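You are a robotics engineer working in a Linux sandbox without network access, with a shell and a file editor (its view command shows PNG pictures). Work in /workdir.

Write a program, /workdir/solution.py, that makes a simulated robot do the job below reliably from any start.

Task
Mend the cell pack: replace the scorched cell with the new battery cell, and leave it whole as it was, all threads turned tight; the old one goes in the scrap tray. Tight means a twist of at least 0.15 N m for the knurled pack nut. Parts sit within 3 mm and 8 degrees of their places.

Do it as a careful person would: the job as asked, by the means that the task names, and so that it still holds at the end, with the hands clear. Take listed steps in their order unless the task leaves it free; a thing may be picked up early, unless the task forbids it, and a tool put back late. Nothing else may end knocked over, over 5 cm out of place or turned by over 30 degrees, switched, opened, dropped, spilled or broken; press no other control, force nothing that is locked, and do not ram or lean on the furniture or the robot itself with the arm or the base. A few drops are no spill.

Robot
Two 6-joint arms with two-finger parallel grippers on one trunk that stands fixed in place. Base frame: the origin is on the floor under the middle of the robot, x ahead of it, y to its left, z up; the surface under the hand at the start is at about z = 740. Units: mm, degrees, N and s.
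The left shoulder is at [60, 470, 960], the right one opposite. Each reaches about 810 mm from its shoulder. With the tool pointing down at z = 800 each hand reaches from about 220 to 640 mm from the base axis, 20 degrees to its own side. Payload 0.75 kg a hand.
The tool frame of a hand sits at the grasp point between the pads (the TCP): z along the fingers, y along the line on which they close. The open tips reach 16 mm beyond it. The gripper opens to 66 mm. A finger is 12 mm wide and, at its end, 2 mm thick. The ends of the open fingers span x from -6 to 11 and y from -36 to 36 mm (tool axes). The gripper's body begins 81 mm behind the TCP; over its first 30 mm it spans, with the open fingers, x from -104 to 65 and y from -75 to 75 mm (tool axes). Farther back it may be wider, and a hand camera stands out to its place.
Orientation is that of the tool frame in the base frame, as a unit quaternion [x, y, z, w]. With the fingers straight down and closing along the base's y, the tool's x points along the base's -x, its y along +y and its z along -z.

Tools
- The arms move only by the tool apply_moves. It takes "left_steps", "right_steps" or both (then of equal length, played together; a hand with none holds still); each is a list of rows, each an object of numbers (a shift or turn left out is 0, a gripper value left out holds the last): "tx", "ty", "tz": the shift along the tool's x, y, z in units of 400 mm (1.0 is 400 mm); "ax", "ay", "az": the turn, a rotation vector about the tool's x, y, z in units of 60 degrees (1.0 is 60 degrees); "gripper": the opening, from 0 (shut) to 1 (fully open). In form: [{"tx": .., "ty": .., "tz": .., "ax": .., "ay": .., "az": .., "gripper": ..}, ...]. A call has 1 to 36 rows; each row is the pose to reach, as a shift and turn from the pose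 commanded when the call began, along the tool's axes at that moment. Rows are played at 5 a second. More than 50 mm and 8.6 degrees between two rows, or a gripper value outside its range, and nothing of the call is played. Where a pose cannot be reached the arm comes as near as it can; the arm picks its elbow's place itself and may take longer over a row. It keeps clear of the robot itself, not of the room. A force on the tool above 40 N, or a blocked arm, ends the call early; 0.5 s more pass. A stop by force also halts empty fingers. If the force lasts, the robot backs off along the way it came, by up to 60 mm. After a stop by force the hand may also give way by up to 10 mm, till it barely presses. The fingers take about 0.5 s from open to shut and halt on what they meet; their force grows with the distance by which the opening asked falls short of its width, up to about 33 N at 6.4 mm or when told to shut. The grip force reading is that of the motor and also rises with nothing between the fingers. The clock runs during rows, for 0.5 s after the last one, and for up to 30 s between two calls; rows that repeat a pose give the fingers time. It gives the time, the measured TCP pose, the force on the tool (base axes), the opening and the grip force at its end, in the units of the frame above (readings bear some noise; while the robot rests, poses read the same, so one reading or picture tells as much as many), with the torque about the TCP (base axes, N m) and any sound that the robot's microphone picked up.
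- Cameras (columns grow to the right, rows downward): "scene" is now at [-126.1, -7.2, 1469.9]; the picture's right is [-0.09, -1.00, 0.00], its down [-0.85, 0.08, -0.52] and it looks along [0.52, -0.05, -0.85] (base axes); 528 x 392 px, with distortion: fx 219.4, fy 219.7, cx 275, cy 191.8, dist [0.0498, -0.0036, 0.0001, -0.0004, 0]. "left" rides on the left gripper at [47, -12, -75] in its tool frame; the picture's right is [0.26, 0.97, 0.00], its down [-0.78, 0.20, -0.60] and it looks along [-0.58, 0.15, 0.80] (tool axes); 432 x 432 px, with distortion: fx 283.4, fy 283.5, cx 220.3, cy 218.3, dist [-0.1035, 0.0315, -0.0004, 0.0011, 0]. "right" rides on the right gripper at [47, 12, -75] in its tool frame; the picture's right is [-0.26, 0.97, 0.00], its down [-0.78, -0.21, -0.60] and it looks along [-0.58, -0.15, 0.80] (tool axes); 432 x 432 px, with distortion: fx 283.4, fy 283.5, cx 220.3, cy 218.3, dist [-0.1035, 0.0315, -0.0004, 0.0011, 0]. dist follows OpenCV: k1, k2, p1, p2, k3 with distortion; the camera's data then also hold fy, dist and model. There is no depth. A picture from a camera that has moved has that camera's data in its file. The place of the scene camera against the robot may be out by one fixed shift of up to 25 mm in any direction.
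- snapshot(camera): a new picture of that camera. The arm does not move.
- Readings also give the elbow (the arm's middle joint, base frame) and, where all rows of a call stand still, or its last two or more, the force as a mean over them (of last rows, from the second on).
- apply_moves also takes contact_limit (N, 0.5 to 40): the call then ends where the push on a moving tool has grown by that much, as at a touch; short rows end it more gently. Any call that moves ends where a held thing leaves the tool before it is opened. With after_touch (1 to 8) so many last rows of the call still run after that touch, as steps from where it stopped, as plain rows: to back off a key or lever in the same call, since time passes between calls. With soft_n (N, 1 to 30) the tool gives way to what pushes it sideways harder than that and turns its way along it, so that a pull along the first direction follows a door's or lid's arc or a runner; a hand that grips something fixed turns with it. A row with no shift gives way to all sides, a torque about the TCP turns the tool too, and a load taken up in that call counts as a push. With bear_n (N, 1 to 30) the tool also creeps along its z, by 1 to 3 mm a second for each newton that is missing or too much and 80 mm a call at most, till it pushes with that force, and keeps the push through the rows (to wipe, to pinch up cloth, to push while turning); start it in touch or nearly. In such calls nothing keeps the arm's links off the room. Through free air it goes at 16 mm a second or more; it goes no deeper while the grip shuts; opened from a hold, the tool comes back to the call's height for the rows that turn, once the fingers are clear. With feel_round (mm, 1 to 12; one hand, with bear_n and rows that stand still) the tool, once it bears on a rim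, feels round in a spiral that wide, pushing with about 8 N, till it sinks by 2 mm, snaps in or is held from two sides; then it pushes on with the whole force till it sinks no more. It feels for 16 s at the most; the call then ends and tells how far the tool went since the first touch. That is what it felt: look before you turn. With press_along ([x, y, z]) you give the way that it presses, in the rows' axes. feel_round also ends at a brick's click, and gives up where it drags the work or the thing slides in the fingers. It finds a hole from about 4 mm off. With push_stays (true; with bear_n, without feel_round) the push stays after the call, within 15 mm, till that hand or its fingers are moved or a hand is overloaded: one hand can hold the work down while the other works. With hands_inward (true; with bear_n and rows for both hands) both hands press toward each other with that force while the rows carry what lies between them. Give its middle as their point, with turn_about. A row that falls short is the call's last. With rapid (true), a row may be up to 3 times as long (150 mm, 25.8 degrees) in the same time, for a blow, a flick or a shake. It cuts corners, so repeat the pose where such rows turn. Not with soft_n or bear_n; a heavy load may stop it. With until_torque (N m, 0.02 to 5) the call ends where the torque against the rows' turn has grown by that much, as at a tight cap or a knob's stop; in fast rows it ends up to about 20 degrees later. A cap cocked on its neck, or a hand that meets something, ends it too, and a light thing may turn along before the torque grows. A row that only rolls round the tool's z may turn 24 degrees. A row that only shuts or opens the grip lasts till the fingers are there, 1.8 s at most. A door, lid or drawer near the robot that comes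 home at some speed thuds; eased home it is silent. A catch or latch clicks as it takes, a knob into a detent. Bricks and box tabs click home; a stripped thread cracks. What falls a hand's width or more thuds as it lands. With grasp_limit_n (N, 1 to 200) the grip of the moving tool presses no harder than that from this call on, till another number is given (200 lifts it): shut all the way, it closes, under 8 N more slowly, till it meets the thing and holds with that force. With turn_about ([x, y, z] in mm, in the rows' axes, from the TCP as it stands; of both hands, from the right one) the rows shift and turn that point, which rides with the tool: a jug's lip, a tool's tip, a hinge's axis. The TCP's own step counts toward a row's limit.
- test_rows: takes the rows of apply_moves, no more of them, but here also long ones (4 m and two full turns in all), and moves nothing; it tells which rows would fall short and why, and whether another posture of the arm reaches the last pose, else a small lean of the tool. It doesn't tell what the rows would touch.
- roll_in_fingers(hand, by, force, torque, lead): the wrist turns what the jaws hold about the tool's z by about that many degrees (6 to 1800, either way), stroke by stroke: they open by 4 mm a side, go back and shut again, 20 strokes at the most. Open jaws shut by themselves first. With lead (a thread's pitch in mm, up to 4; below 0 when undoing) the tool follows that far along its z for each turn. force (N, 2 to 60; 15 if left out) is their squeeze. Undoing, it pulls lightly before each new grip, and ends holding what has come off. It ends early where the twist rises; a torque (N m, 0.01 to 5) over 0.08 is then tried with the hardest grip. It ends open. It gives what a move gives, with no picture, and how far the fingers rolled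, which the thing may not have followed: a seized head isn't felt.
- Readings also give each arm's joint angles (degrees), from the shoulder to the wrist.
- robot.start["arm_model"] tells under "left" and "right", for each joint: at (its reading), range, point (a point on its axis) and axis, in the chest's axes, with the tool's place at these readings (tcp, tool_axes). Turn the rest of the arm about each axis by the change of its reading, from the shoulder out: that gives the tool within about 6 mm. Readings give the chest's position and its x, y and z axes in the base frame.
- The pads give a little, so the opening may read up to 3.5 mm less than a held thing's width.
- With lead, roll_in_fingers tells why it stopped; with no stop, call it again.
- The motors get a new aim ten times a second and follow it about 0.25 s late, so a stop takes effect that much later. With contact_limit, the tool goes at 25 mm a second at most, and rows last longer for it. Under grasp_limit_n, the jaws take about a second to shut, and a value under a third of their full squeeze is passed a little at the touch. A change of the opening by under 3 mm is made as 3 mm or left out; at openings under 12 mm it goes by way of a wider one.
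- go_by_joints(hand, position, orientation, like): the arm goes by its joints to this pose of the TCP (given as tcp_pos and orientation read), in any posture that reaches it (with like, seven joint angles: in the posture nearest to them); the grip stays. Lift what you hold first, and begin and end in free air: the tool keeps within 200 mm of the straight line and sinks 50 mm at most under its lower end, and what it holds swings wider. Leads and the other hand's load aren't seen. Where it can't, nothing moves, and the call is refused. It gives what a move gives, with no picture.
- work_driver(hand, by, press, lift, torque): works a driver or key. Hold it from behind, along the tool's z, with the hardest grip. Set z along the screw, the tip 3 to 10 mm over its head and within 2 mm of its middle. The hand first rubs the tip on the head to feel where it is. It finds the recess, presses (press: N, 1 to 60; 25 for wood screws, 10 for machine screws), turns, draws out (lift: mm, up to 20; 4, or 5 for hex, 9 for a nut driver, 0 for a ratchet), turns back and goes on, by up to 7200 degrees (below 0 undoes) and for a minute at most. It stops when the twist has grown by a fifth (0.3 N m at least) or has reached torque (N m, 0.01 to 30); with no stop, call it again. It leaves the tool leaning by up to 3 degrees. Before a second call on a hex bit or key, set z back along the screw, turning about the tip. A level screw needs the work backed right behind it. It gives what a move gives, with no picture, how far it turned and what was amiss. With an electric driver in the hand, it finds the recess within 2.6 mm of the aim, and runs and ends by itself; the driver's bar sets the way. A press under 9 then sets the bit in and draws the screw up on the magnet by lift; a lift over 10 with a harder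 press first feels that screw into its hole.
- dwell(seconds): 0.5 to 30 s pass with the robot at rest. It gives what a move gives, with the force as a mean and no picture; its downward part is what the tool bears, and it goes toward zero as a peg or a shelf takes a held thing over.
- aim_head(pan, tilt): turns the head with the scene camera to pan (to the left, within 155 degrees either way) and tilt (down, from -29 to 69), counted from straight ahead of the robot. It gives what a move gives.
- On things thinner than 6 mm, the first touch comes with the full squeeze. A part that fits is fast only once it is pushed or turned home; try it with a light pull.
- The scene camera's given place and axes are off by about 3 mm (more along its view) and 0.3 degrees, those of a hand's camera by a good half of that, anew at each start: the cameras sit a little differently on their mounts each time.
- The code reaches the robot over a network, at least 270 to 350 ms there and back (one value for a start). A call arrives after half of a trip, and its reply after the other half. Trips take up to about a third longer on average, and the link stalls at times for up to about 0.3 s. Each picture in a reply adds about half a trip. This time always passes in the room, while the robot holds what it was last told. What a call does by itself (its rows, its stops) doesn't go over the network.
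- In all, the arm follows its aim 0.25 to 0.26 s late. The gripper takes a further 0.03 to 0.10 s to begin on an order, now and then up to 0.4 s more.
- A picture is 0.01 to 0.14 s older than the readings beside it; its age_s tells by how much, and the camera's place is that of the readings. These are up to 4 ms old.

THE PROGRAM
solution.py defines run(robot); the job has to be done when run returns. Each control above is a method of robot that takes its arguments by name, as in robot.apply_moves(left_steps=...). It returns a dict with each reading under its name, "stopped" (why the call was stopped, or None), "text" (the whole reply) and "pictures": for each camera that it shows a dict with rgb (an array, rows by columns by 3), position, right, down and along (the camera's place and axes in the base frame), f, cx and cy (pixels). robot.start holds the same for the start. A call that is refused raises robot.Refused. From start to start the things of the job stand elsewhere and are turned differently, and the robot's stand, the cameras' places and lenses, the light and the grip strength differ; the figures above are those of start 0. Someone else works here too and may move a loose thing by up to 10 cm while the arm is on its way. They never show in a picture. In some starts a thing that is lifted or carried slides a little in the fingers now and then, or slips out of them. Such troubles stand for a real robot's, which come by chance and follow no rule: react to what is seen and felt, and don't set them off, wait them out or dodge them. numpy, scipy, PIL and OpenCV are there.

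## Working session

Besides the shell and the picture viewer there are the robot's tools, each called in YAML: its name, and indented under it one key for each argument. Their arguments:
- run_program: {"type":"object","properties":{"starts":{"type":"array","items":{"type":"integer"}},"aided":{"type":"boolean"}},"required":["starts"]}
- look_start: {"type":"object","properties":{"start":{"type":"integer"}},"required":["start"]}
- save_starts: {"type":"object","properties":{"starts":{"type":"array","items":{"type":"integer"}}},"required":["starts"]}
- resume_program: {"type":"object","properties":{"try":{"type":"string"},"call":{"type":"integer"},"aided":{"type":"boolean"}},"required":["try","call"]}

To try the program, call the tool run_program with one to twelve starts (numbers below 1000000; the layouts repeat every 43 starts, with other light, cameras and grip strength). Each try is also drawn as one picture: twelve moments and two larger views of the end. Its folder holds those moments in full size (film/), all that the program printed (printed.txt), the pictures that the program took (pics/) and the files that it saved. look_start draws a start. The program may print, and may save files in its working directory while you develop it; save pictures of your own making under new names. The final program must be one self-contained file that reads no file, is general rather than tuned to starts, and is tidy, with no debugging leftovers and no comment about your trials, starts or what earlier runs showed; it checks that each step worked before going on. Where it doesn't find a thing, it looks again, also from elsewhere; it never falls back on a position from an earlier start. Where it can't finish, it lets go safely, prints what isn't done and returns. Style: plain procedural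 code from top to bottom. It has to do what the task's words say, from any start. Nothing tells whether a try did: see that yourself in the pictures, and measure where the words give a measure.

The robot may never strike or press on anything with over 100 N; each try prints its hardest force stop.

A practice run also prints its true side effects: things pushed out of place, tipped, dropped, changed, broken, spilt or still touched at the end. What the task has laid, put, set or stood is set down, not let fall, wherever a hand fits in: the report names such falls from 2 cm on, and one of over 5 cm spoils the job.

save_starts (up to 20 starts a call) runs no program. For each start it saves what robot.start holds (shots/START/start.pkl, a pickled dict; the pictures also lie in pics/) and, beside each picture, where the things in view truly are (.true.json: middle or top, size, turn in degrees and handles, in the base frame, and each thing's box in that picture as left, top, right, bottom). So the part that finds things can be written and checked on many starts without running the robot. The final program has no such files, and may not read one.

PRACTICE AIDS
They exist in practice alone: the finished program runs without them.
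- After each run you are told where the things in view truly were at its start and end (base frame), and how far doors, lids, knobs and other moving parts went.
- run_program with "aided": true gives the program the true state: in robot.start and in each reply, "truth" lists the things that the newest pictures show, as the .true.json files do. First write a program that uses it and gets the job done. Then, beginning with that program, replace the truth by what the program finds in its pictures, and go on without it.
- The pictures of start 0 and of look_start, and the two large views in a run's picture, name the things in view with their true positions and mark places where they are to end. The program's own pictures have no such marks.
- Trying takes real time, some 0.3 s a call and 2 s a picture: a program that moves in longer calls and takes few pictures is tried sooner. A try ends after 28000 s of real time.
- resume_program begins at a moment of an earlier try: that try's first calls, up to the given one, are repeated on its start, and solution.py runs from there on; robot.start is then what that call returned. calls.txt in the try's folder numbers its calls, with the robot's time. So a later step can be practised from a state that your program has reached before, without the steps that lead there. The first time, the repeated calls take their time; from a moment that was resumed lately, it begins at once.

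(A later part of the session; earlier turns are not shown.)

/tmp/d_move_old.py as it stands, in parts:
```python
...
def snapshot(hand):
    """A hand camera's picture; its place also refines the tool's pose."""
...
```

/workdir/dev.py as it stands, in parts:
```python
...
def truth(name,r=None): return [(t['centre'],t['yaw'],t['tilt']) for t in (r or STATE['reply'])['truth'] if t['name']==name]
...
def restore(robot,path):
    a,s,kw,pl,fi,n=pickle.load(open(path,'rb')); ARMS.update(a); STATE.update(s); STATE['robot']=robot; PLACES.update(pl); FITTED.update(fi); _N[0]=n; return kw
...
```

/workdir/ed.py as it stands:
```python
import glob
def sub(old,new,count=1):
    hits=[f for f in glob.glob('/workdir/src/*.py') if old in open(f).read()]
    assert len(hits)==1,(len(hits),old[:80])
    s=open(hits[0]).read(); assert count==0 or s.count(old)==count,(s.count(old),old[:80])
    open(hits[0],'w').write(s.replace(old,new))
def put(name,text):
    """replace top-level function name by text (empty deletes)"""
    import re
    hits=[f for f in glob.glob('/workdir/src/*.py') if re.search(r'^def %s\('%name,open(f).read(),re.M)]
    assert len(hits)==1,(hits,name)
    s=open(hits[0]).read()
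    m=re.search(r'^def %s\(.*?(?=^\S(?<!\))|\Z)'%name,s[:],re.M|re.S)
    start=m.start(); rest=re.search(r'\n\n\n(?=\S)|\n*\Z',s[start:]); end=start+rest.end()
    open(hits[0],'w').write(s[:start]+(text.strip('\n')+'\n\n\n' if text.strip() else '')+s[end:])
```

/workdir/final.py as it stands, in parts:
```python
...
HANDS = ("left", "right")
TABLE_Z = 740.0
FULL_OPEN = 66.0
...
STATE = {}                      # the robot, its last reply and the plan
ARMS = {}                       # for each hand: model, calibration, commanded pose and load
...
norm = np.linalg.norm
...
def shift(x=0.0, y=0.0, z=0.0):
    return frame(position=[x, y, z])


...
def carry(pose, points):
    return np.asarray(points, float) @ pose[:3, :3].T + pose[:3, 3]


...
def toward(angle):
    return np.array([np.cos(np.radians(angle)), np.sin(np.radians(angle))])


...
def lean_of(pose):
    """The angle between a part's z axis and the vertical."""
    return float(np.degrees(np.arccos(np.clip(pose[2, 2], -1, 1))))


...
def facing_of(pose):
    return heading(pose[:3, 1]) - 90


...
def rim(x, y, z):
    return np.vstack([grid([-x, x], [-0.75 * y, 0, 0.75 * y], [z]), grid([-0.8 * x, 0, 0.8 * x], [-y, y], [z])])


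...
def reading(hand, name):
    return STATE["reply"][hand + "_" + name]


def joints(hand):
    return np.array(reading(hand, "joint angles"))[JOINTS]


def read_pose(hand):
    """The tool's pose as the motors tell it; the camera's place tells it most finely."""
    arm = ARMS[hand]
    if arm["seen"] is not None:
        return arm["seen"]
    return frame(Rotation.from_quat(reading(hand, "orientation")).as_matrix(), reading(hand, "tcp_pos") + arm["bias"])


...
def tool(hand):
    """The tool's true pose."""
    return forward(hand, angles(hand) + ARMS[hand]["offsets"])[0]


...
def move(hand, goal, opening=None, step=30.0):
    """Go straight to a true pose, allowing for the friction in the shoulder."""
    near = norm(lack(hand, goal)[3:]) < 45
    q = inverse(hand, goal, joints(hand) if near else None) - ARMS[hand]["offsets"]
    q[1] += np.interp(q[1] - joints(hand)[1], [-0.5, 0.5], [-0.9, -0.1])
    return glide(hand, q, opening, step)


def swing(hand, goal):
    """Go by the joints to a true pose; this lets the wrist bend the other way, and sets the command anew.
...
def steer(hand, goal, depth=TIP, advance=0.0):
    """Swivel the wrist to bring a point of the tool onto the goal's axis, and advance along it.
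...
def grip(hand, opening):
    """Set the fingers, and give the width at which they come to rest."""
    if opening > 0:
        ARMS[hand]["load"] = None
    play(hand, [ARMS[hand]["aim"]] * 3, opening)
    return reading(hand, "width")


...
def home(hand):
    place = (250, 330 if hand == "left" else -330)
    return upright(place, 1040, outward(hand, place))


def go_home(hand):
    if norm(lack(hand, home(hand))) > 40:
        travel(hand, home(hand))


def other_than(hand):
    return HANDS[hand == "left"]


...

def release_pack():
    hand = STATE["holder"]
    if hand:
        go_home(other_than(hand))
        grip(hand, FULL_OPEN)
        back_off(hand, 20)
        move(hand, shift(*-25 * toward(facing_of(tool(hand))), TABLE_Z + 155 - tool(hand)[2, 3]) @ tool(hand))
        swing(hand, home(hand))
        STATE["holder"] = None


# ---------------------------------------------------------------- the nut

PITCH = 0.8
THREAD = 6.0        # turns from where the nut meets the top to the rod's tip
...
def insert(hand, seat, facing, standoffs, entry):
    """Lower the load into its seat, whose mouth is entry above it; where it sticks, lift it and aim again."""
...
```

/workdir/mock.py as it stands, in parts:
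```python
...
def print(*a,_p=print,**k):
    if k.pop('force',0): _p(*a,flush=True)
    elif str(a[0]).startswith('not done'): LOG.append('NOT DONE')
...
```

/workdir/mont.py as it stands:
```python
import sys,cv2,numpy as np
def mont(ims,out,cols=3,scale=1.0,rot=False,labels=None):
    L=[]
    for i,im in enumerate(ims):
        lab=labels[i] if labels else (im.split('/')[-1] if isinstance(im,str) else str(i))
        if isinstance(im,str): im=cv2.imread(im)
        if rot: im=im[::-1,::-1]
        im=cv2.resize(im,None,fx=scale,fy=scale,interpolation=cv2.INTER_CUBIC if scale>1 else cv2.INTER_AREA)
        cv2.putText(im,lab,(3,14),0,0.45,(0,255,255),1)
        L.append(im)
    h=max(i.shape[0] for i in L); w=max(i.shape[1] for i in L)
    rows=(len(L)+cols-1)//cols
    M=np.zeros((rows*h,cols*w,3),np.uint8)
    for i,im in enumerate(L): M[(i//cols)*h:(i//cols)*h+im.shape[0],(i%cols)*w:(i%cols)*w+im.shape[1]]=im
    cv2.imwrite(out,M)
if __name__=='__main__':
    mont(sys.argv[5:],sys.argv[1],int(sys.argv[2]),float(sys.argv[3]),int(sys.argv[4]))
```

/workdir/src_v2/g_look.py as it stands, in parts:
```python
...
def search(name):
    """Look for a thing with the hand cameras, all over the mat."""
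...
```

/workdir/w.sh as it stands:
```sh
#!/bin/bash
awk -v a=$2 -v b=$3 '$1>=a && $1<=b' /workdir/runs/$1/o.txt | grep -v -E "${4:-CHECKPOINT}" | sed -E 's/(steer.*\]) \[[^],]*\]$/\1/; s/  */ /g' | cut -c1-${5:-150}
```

```bash
cd /workdir && grep -E "regrip|STEP" runs/055_start98/o.txt | sed 's/  */ /g' | cut -c1-64 | head -24; ./w.sh 055_start98 355 426 "CHECK|pic" 120 | tail -52
```

```text
0.0 STEP 0 find the things {}
57.5 STEP 1 take the nut off {'leaflet': (496, 105, 740, -85), '
138.8 regrip 0.92 [322.01 206.25 740.04] 0.52 70.98
148.4 regrip 0.9 [322.67 205.63 739.94] 0.3 71.14
167.5 regrip 0.88 [323.22 205.62 739.66] 0.19 71.49
177.0 regrip 0.89 [323.57 205.3 740.15] 0.21 71.6
189.6 regrip 0.87 [323.95 205.51 739.91] 0.19 71.68
200.2 regrip 0.88 [324.51 205.09 739.98] 0.15 71.73
219.4 regrip 0.89 [324.93 204.99 740.24] 0.19 71.6
232.1 regrip 0.88 [324.62 205.26 740. ] 0.12 71.76
242.6 regrip 0.88 [325.06 204.98 739.91] 0.09 71.68
251.2 regrip 0.87 [325.03 205.24 739.94] 0.09 71.67
259.9 regrip 0.87 [324.98 205.35 740.17] 0.09 71.73
278.9 regrip 0.87 [324.62 204.99 740.16] 0.17 71.84
300.8 regrip 0.88 [324.5 205.18 739.96] 0.21 71.58
320.5 regrip 0.87 [326.1 204.95 740.17] 0.37 71.62
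337.3 regrip 0.89 [324.76 205.4 739.98] 0.17 71.51
353.1 regrip 0.87 [325.57 204.99 740.04] 0.28 71.52
366.4 regrip 0.87 [327.08 203.7 740.05] 0.02 71.47
421.4 STEP 2 take the top off {'leaflet': (496, 105, 740, -85), 
488.1 STEP 3 take the scorched cell out {'leaflet': (496, 105, 7
542.0 STEP 4 put the new cell in {'leaflet': (496, 105, 740, -85
602.0 STEP 5 put the top back {'leaflet': (496, 105, 740, -85), 
667.8 STEP 6 screw the nut tight {'leaflet': (496, 105, 740, -85
366.4 regrip 0.87 [327.08 203.7 740.05] 0.02 71.47
368.1 steer left [-1.05 -0.59 0.23 0.21 0.87 0.26] [-3.2, 3.2, 0.5]
369.1 steer left [ 0.24 0.41 0.42 -0.09 1.25 0.27] [-0.5, 0.6, 1.5]
373.4 UNDO 5.78 -0.01 3.8 24.7
375.1 pull 5.71 [0.8, 0.1, -5.5] 823.46
382.0 load nut 1.0 39 [ 0.39 0.71 18.17] [ 0.14 -0.62]
383.6 steer left [-0.78 0.74 4.71 -0.05 0.03 -0.12] [1.7, 0.0, -0.1]
383.6 lower left 22.72 [1.7, 0.0, -0.1]
385.1 lower left 15.99 [1.2, -0.9, 2.1]
386.3 lower left 8.11 [1.8, -1.0, 1.6]
387.5 lower left 5.01 [1.6, -0.9, 2.8]
388.6 lower left 2.32 [2.4, 0.1, 2.7]
389.6 lower left -0.87 [-0.5, -0.4, 8.0]
389.6 DOWN left nut [ 0.02 0.54 -0.87 0.03 0.26 -0.07]
394.1 steer left [-0.05 0.62 8.4 -0.04 -0.11 -0.01] [3.4, -3.4, -5.3]
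395.3 steer left [ 0.11 -0.31 14.36 0.17 0.04 -0.02] [3.5, -2.2, -4.8]
396.5 steer left [ 1.17 -0.75 19.22 0.28 0.24 -0.19] [1.9, -1.5, -4.9]
397.8 steer left [ 2.34 -1.2 24.29 0.34 0.34 -0.04] [1.7, -1.6, -4.5]
398.8 fit nut 0.94 50 [360.7 300.81 740. ] 0.0 True False
398.8 fit nut 0.98 52 [360.72 300.8 740. ] 0.0 True False
398.8 fit nut 0.87 46 [360.8 300.81 740. ] 0.0 True False
398.8 fit nut 0.56 18 [360.73 300.77 740. ] 0.0 True False
411.6 clipped right [ 8.99 5.24 37.02 3.15 -1.65 -0.38]
411.6 steer right [-8.59 -5.38 7.14 -0.42 1.39 -0.49] [5.5, 10.7, -8.2]
412.8 clipped right [ 9.7 4.94 32.97 2.93 -1.8 -0.46]
412.8 steer right [-2.59 -2.31 13.17 -1.35 3.27 -0.24] [6.8, 10.4, -8.8]
414.1 clipped right [ 9.55 4.05 32.3 3.01 -1.9 -0.27]
414.1 steer right [-0.61 -0.35 18.52 -1.94 3.75 -0.42] [7.1, 9.3, -8.1]
415.4 steer right [ 4.42 4.45 26.65 -2.31 4.11 0.55] [5.7, 7.8, -6.1]
419.0 SWING right [ 0.02 1.78 0.04 1.07 -0.21 -1.08] 16.61
421.4 SWING right [ 0.24 0.87 0.09 -0.07 -0.22 0.14] 85.22
421.4 STEP 2 take the top off {'leaflet': (496, 105, 740, -85), 'tray': (289, -29, 740, 9), 'new': (212, 75, 740, 0), 'p
424.7 spot pack 355.62 192.29 0.0 0.82
424.7 fit pack 0.96 299 [350.05 190.8 739.85] 0.11 True False
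424.7 fit pack 0.96 299 [350.05 190.79 739.85] 0.11 True False
424.7 fit pack 0.95 298 [350.05 190.8 739.85] 0.1 True False
424.7 fit pack 0.89 279 [350.08 190.84 739.85] 0.13 True False
424.7 fit pack 0.89 278 [350.07 190.83 739.85] 0.12 True False
424.7 fit pack 0.89 279 [350.08 190.84 739.85] 0.12 True False
424.7 fit pack 0.89 278 [350.07 190.83 739.85] 0.12 True False
424.7 fit pack 0.89 279 [350.08 190.84 739.85] 0.12 True False
424.7 fit pack 0.89 278 [350.07 190.83 739.85] 0.12 True False
424.7 fit pack 0.95 298 [350.05 190.8 739.85] 0.1 True False
424.7 fit pack 0.96 299 [350.05 190.79 739.85] 0.11 True False
424.7 fit pack 0.96 299 [350.05 190.8 739.85] 0.11 True False
424.7 fit pack 0.96 299 [350.05 190.8 739.86] 0.1 True False
424.7 fit pack 0.96 299 [350.05 190.8 739.85] 0.11 True False
424.7 fit pack 0.95 298 [350.05 190.8 739.85] 0.1 True False
424.7 fit pack 0.89 278 [350.07 190.83 739.85] 0.12 True False
424.7 fit pack 0.89 278 [350.07 190.83 739.85] 0.12 True False
424.7 fit pack 0.89 278 [350.07 190.83 739.85] 0.12 True False
424.7 SETBACK the pack is not where it was
```

```bash
cd /workdir && python3 - <<'EOF'
import glob,re,numpy as np
def vec(l): return np.array(re.search(r'\[([^\]]*)\]',l).group(1).split(),float)
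out=[]
for f in sorted(glob.glob('runs/04[4-9]*/o.txt')+glob.glob('runs/05[2-9]*/o.txt')):
    L=open(f).read().split('\n')
    k=[i for i,l in enumerate(L) if 'STEP 2' in l]
    if not k: continue
    a=[l for l in L[:k[0]] if 'regrip' in l]; b=[l for l in L[k[0]:] if 'fit pack' in l]
    if a and b: out.append((round(float(np.linalg.norm((vec(b[0])-vec(a[-1]))[:2])),1),round(float(np.linalg.norm((vec(a[0])-vec(a[-1]))[:2])),1),f.split('/')[1],sum('clipped' in l for l in L[k[0]-14:k[0]])))
out.sort(reverse=True); print(len(out),out[:8],np.median([o[0] for o in out]))
print([o for o in out if o[3]])
EOF
sed -n '/^2[789][0-9] /p' runs/055_start98/calls.txt | awk '{printf "%s:%s:%s ", $1,$2,substr($4,1,2)}'; ./w.sh 055_start98 112 139 "CHECK|pic|fit" 120
```

```text
56 [(26.3, 5.7, '055_start98', 3), (10.9, 7.2, '052_start79', 0), (2.0, 4.1, '055_start99', 0), (1.8, 7.3, '055_start102', 0), (1.6, 7.4, '052_start73', 0), (1.5, 3.2, '044_start32', 0), (1.4, 4.7, '047_start39', 0), (1.4, 3.8, '047_start50', 0)] 0.8
[(26.3, 5.7, '055_start98', 3), (0.6, 3.6, '046_start48', 2)]
270:385.1:ap 271:386.3:ap 272:387.5:ap 273:388.6:ap 274:389.6:ap 275:391.2:ap 276:392.8:ap 277:394.1:ap 278:395.3:ap 279:396.5:ap 280:397.8:ap 281:398.8:ap 282:399.1:sn 283:401.1:ap 284:405.9:ap 285:407.1:ap 286:408.8:ap 287:410.4:ap 288:411.6:ap 289:412.8:ap 290:414.1:ap 291:415.4:ap 292:416.6:ap 293:419.0:go 294:421.4:go 295:423.4:ap 296:424.7:ap 297:425.0:sn 298:429.1:ap 299:430.7:ap 112.3 SIDE [-0.63 0.87 -1.06 0. 0. -0.51] [ 53.7 51. 69.9 -93.6 -41.4 75.8]
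115.7 shove right [ 0.14 -0.86 0.79 0.23 0.25 -0.02] [-4.9, -7.0, 4.3]
118.4 shove right [-3.05 0.18 0.38 -0.21 -0.25 -0.11] [-4.9, -8.3, 2.3]
119.5 steer right [-2.21 0.51 0.38 -0.2 -0.13 -0.22] [-3.6, -5.3, 2.3]
120.5 steer right [-1.12 0.92 0.15 -0.42 0.2 -0.11] [-2.6, -4.2, 3.1]
121.6 steer right [ 0.45 -0.56 0.05 0.14 0.42 -0.16] [-3.6, -6.1, 3.2]
124.3 press [ 1.46 -1.24 -0.71 0.2 1.03 0.17] [-2.5, -4.2, 2.3]
125.3 press [ 1.39 -1. -1.05 0.22 1.38 0.08] [-5.3, -9.0, 6.7]
131.5 steer left [ 1.14 0.21 0.44 0.25 0.39 -0.13] [0.6, 0.0, 3.3]
133.0 steer left [ 0.12 -0.37 11.1 0.35 0.05 -0.09] [0.9, 0.0, 2.7]
134.3 steer left [ 0.23 -0.51 6.51 0.37 0.16 -0.08] [1.5, -1.0, 3.6]
135.3 steer left [ 0.09 -0.62 2.21 0.36 0.06 -0.07] [0.1, 0.4, 3.2]
136.3 steer left [ 0.19 -0.65 0.51 0.37 0.06 -0.07] [1.1, -1.7, 3.0]
138.8 regrip 0.92 [322.01 206.25 740.04] 0.52 70.98
```

```bash
cd /workdir && cat > solution.py <<'EOF'
def run(robot):
    s=robot.start; print(s['time'],s['right_tcp_pos'],s['right_width'],s['left_tcp_pos'])
EOF
./w.sh 052_start79 0 9999 "CHECK|pic" 110 | grep -B9 -A2 "STEP 2"
```

```text
377.1 steer left [-1.11 0.55 27.1 -0.28 -0.1 0.01] [-0.2, 0.3, -4.5]
378.3 fit nut 0.9 56 [479.81 178.99 740. ] 0.0 True False
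378.3 fit nut 1.0 61 [479.76 179.08 740. ] 0.0 True False
378.3 fit nut 0.94 50 [479.79 179.04 740. ] 0.0 True False
387.8 steer right [-6.98 -2.9 12.35 0.12 0.59 -0.31] [6.6, 6.4, -9.0]
389.1 steer right [-0.23 -0.23 18.31 -0.27 2.14 -0.03] [5.2, 5.1, -7.7]
390.3 steer right [ 3.77 1.58 25.26 -0.43 2.6 0.15] [4.9, 4.1, -6.2]
394.0 SWING right [ 0.23 1.58 0.15 -0.42 -0.3 0.66] 20.1
396.4 SWING right [ 0.26 0.96 -0.01 -0.24 -0.31 0.22] 86.81
396.4 STEP 2 take the top off {'leaflet': (588, 101, 740, -82), 'tray': (488, -208, 740, 74), 'pack': (446, 82
400.6 fit pack 0.97 297 [447.93 71.73 739.83] 0.17 True False
400.6 fit pack 0.89 278 [447.94 71.72 739.85] 0.18 True False
```

resume_program:
  try: "055_start98"
  call: 285

```text
start 98: the program ran to its end; ended at 407 s after 0 calls; force stops 0; side effects: bp lid is still touched; picture: runs/056_start98/film.png
truly, at the start (base frame, mm): cell pack base middle [312.0, 217.0, 787.0], turned -67.0 degrees; battery cell middle [324.0, 207.0, 780.0], turned -67.0 degrees; battery cell middle [204.0, 78.0, 772.0], turned -43.0 degrees; cell pack top middle [312.0, 217.0, 817.0], turned -67.0 degrees; knurled pack nut middle [312.0, 217.0, 834.0], turned -67.0 degrees; scorched cell middle [297.0, 210.0, 780.0], turned -67.0 degrees; scrap top [286.0, -30.0, 744.0], turned -170.0 degrees; scrap tray middle [286.0, -30.0, 757.0], turned -170.0 degrees; leaflet middle [598.0, 115.0, 873.0], turned -86.0 degrees
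truly, at the end (base frame, mm): cell pack base middle [324.0, 211.0, 787.0], turned -77.0 degrees; battery cell middle [334.0, 200.0, 780.0], turned -76.0 degrees; battery cell middle [328.0, 226.0, 780.0], turned -75.0 degrees; battery cell middle [204.0, 78.0, 772.0], turned -43.0 degrees; cell pack top middle [324.0, 211.0, 817.0], turned -79.0 degrees; knurled pack nut middle [356.0, 308.0, 747.0], turned -36.0 degrees; scorched cell middle [308.0, 208.0, 780.0], turned -77.0 degrees; scrap top [286.0, -30.0, 744.0], turned -170.0 degrees; scrap tray middle [286.0, -30.0, 757.0], turned -170.0 degrees; leaflet middle [598.0, 115.0, 873.0], turned -86.0 degrees
407.1 [343.7, 184.5, 840.4] 54.1 [246.2, 342.7, 1038.7]
```

resume_program:
  try: "055_start98"
  call: 292

```text
start 98: the program ran to its end; ended at 417 s after 0 calls; force stops 0; side effects: none; picture: runs/057_start98/film.png
truly, at the start (base frame, mm): cell pack base middle [312.0, 217.0, 787.0], turned -67.0 degrees; battery cell middle [324.0, 207.0, 780.0], turned -67.0 degrees; battery cell middle [204.0, 78.0, 772.0], turned -43.0 degrees; cell pack top middle [312.0, 217.0, 817.0], turned -67.0 degrees; knurled pack nut middle [312.0, 217.0, 834.0], turned -67.0 degrees; scorched cell middle [297.0, 210.0, 780.0], turned -67.0 degrees; scrap top [286.0, -30.0, 744.0], turned -170.0 degrees; scrap tray middle [286.0, -30.0, 757.0], turned -170.0 degrees; leaflet middle [598.0, 115.0, 873.0], turned -86.0 degrees
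truly, at the end (base frame, mm): cell pack base middle [347.0, 198.0, 787.0], turned -82.0 degrees; battery cell middle [204.0, 78.0, 772.0], turned -43.0 degrees; cell pack top middle [347.0, 198.0, 817.0], turned -81.0 degrees; knurled pack nut middle [356.0, 308.0, 747.0], turned -36.0 degrees; scorched cell middle [332.0, 196.0, 780.0], turned -83.0 degrees; scrap top [286.0, -30.0, 744.0], turned -170.0 degrees; scrap tray middle [286.0, -30.0, 757.0], turned -170.0 degrees; leaflet middle [598.0, 115.0, 873.0], turned -86.0 degrees
416.6 [351.5, 133.8, 901.3] 66.0 [246.5, 342.5, 1041.3]
```

```bash
cd /workdir && cat > solution.py <<'EOF'
import sys; sys.path.insert(0,'/workdir'); exec(open('/workdir/dev.py').read())
_play=play
def play(h,aims,*a,**k):
    r=_play(h,aims,*a,**k); show(h); return r
def show(h):
    r=STATE['robot'].snapshot(camera='right'); T=tool(h); t=truth('cell pack top',r)
    print('tips',carry(T,[0,0,16]).round(1),'facing',round(facing_of(T),1),'lean',round(lean_of(T),1),'w',reading(h,'width'),'top',t,joints(h))
def run(robot):
    restore(robot,'/workdir/runs/055_start98/s1.pkl'); STATE['reply']=robot.start
    for h in HANDS: ARMS[h]['seen']=None; ARMS[h]['aim']=read_pose(h)
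    ARMS['right']['aim']=shift(3,0,2)@read_pose('right')
    STATE['holder']='right'; show('right'); release_pack()
EOF
```

```text
(no output)
```

resume_program:
  try: "055_start98"
  call: 285
  aided: true

```text
start 98: the program ran to its end; ended at 426 s after 17 calls; force stops 0; side effects: none; picture: runs/058_start98/film.png
truly, at the start (base frame, mm): cell pack base middle [312.0, 217.0, 787.0], turned -67.0 degrees; battery cell middle [324.0, 207.0, 780.0], turned -67.0 degrees; battery cell middle [204.0, 78.0, 772.0], turned -43.0 degrees; cell pack top middle [312.0, 217.0, 817.0], turned -67.0 degrees; knurled pack nut middle [312.0, 217.0, 834.0], turned -67.0 degrees; scorched cell middle [297.0, 210.0, 780.0], turned -67.0 degrees; scrap top [286.0, -30.0, 744.0], turned -170.0 degrees; scrap tray middle [286.0, -30.0, 757.0], turned -170.0 degrees; leaflet middle [598.0, 115.0, 873.0], turned -86.0 degrees
truly, at the end (base frame, mm): cell pack base middle [347.0, 199.0, 787.0], turned -82.0 degrees; battery cell middle [204.0, 78.0, 772.0], turned -43.0 degrees; cell pack top middle [347.0, 199.0, 817.0], turned -81.0 degrees; knurled pack nut middle [356.0, 308.0, 747.0], turned -36.0 degrees; scorched cell middle [332.0, 196.0, 780.0], turned -82.0 degrees; scrap top [286.0, -30.0, 744.0], turned -170.0 degrees; scrap tray middle [286.0, -30.0, 757.0], turned -170.0 degrees
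tips [324.4 201.2 820.7] facing -259.4 lean 100.5 w 54.1 top [([324.0, 211.0, 817.0], -79.0, 0)] [ 55.7  67.   54.9 -66.7 -46.8  55.1]
tips [323.2 201.  819.5] facing -259.2 lean 100.7 w 66.0 top [([324.0, 211.0, 817.0], -79.0, 0)] [ 55.8  67.   54.9 -67.2 -46.8  55.5]
tips [318.9 194.4 805.7] facing -259.1 lean 101.7 w 66.0 top [([324.0, 211.0, 817.0], -79.0, 0)] [ 55.8  67.   57.2 -66.5 -47.2  54.3]
tips [320.1 191.3 812.6] facing -259.7 lean 99.3 w 66.0 top [([324.0, 211.0, 819.0], -80.0, 6)] [ 55.6  66.3  59.3 -62.3 -48.8  50. ]
tips [322.6 187.5 818.5] facing -260.6 lean 97.8 w 66.0 top [([327.0, 209.0, 822.0], -84.0, 11)] [ 55.3  65.3  61.4 -59.3 -49.8  47.1]
tips [325.6 182.6 822.5] facing -260.9 lean 96.9 w 66.0 top [([330.0, 204.0, 823.0], -85.0, 15)] [ 54.8  64.5  63.1 -57.8 -50.8  45. ]
tips [335.3 175.4 830.2] facing -261.6 lean 96.3 w 66.0 top [([341.0, 197.0, 820.0], -88.0, 8)] [ 53.7  63.2  64.7 -57.3 -51.6  43.9]
tips [332.2 154.9 885.2] facing -261.2 lean 96.6 w 66.0 top [([347.0, 199.0, 817.0], -81.0, 0)] [ 52.6  52.6  74.6 -59.7 -52.2  46. ]
```

```bash
cd /workdir && python3 - <<'EOF'
from ed import *
put('release_pack','''
def release_pack():
    """Open the holding hand and raise its fingers by the wrist, so that they can't sag under the top's rim."""
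    hand = STATE["holder"]
    if hand:
        go_home(other_than(hand))
        start = tool(hand)
        grip(hand, FULL_OPEN)
        for rise in (8, 16, 26):
            steer(hand, shift(z=rise) @ start)
        move(hand, shift(*-25 * toward(facing_of(start)), TABLE_Z + 155 - start[2, 3]) @ start)
        swing(hand, home(hand))
        STATE["holder"] = None
''')
import glob,re,numpy as np
def vec(l): return np.array(re.search(r'\[([^\]]*)\]',l).group(1).split(),float)
out=[]
for f in sorted(glob.glob('runs/04[4-9]*/o.txt')+glob.glob('runs/05[2-5]*/o.txt')):
    L=open(f).read().split('\n')
    for i,l in enumerate(L):
        if ' SIDE ' in l:
            seq=[]
            for m in L[i+1:]:
                if 'press' in m or 'SETBACK' in m: break
                if 'shove' in m or 'steer' in m: seq.append((m.split()[1][:2],round(float(m.split()[0])-float(l.split()[0]),1),*vec(m)[:3].round().astype(int).tolist()))
            if seq: out.append((max(max(abs(s[2]),abs(s[3])*1.5) for s in seq),f.split('/')[1],seq))
out.sort(key=lambda o:-o[0]); print(len(out))
for o in out[:7]: print(o[1],' '.join('%s%.0f(%d,%d,%d)'%s for s in o[2]))
EOF
```

```text
114
044_start30 st4(-2,0,-1) sh5(-9,0,-1) sh6(-6,0,-1) st8(1,0,-1) sh10(-4,0,0) st12(0,2,0) st13(0,0,0)
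046_start51 sh4(-3,0,0) st5(0,0,0) sh7(-8,1,1) sh8(-6,-1,-1) sh9(-5,-1,-1) st10(2,1,-1) st11(1,0,-1)
047_start37 st4(-2,0,0) st5(1,1,-1) sh6(-5,1,-1) sh7(-8,1,0) st8(-4,0,0) st9(-1,1,0) sh12(-6,2,0) st13(-2,0,-1) st14(0,-1,-1)
047_start39 st4(-2,1,-1) st5(-1,0,-1) sh7(-8,-1,-1) st8(-3,0,-1) st9(2,0,-1) st10(1,0,-1) st11(1,0,-2) st12(0,1,-2)
047_start46 st3(-2,-1,1) st4(0,0,0) st7(-4,0,-1) sh8(-5,-2,-1) sh9(-8,-2,-1) sh10(-2,-1,-1) st11(1,1,0) st12(3,1,-1) st13(2,0,0) st14(1,0,0) st16(0,0,-1)
047_start52 st4(-2,0,-1) sh4(-8,-2,0) sh6(-3,0,0) st7(1,1,0) sh9(-3,1,-1) st10(-3,1,-1) st11(2,0,-1) st12(2,0,-1) st13(1,-1,-1) st14(-1,0,-2) st16(-1,0,-2) st17(-1,0,-2) st18(1,0,-2)
052_start107 st4(-3,0,2) st4(0,-1,2) sh7(-8,0,0) st8(-2,-1,0) st9(0,0,0)
```

resume_program:
  try: "055_start98"
  call: 285
  aided: true

```text
start 98: the program ran to its end; ended at 421 s after 13 calls; force stops 0; side effects: none; picture: runs/059_start98/film.png
truly, at the start (base frame, mm): cell pack base middle [312.0, 217.0, 787.0], turned -67.0 degrees; battery cell middle [324.0, 207.0, 780.0], turned -67.0 degrees; battery cell middle [204.0, 78.0, 772.0], turned -43.0 degrees; cell pack top middle [312.0, 217.0, 817.0], turned -67.0 degrees; knurled pack nut middle [312.0, 217.0, 834.0], turned -67.0 degrees; scorched cell middle [297.0, 210.0, 780.0], turned -67.0 degrees; scrap top [286.0, -30.0, 744.0], turned -170.0 degrees; scrap tray middle [286.0, -30.0, 757.0], turned -170.0 degrees; leaflet middle [598.0, 115.0, 873.0], turned -86.0 degrees
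truly, at the end (base frame, mm): cell pack base middle [324.0, 211.0, 787.0], turned -77.0 degrees; battery cell middle [204.0, 78.0, 772.0], turned -43.0 degrees; cell pack top middle [324.0, 211.0, 817.0], turned -79.0 degrees; knurled pack nut middle [356.0, 308.0, 747.0], turned -36.0 degrees; scorched cell middle [309.0, 208.0, 780.0], turned -77.0 degrees; scrap top [286.0, -30.0, 744.0], turned -170.0 degrees; scrap tray middle [286.0, -30.0, 757.0], turned -170.0 degrees
tips [324.4 201.2 820.7] facing -259.4 lean 100.5 w 54.1 top [([324.0, 211.0, 817.0], -79.0, 0)] [ 55.7  67.   54.9 -66.7 -46.8  55.1]
tips [323.2 201.  819.5] facing -259.2 lean 100.7 w 66.0 top [([324.0, 211.0, 817.0], -79.0, 0)] [ 55.8  67.   54.9 -67.2 -46.8  55.5]
tips [324.1 202.9 825.5] facing -259.8 lean 99.1 w 66.0 top [([324.0, 211.0, 817.0], -79.0, 0)] [ 55.9  67.   54.9 -64.8 -47.1  53.6]
tips [323.4 203.7 832.4] facing -259.8 lean 97.0 w 66.0 top [([324.0, 211.0, 817.0], -79.0, 0)] [ 55.9  67.   55.1 -62.4 -48.5  51.9]
tips [323.  204.7 842.4] facing -259.6 lean 94.3 w 66.0 top [([324.0, 211.0, 817.0], -79.0, 0)] [ 55.9  67.1  55.1 -59.5 -50.3  50.1]
tips [318.8 178.6 881.7] facing -258.9 lean 100.7 w 66.0 top [([324.0, 211.0, 817.0], -79.0, 0)] [ 54.8  54.6  67.5 -67.9 -48.   55.9]
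```

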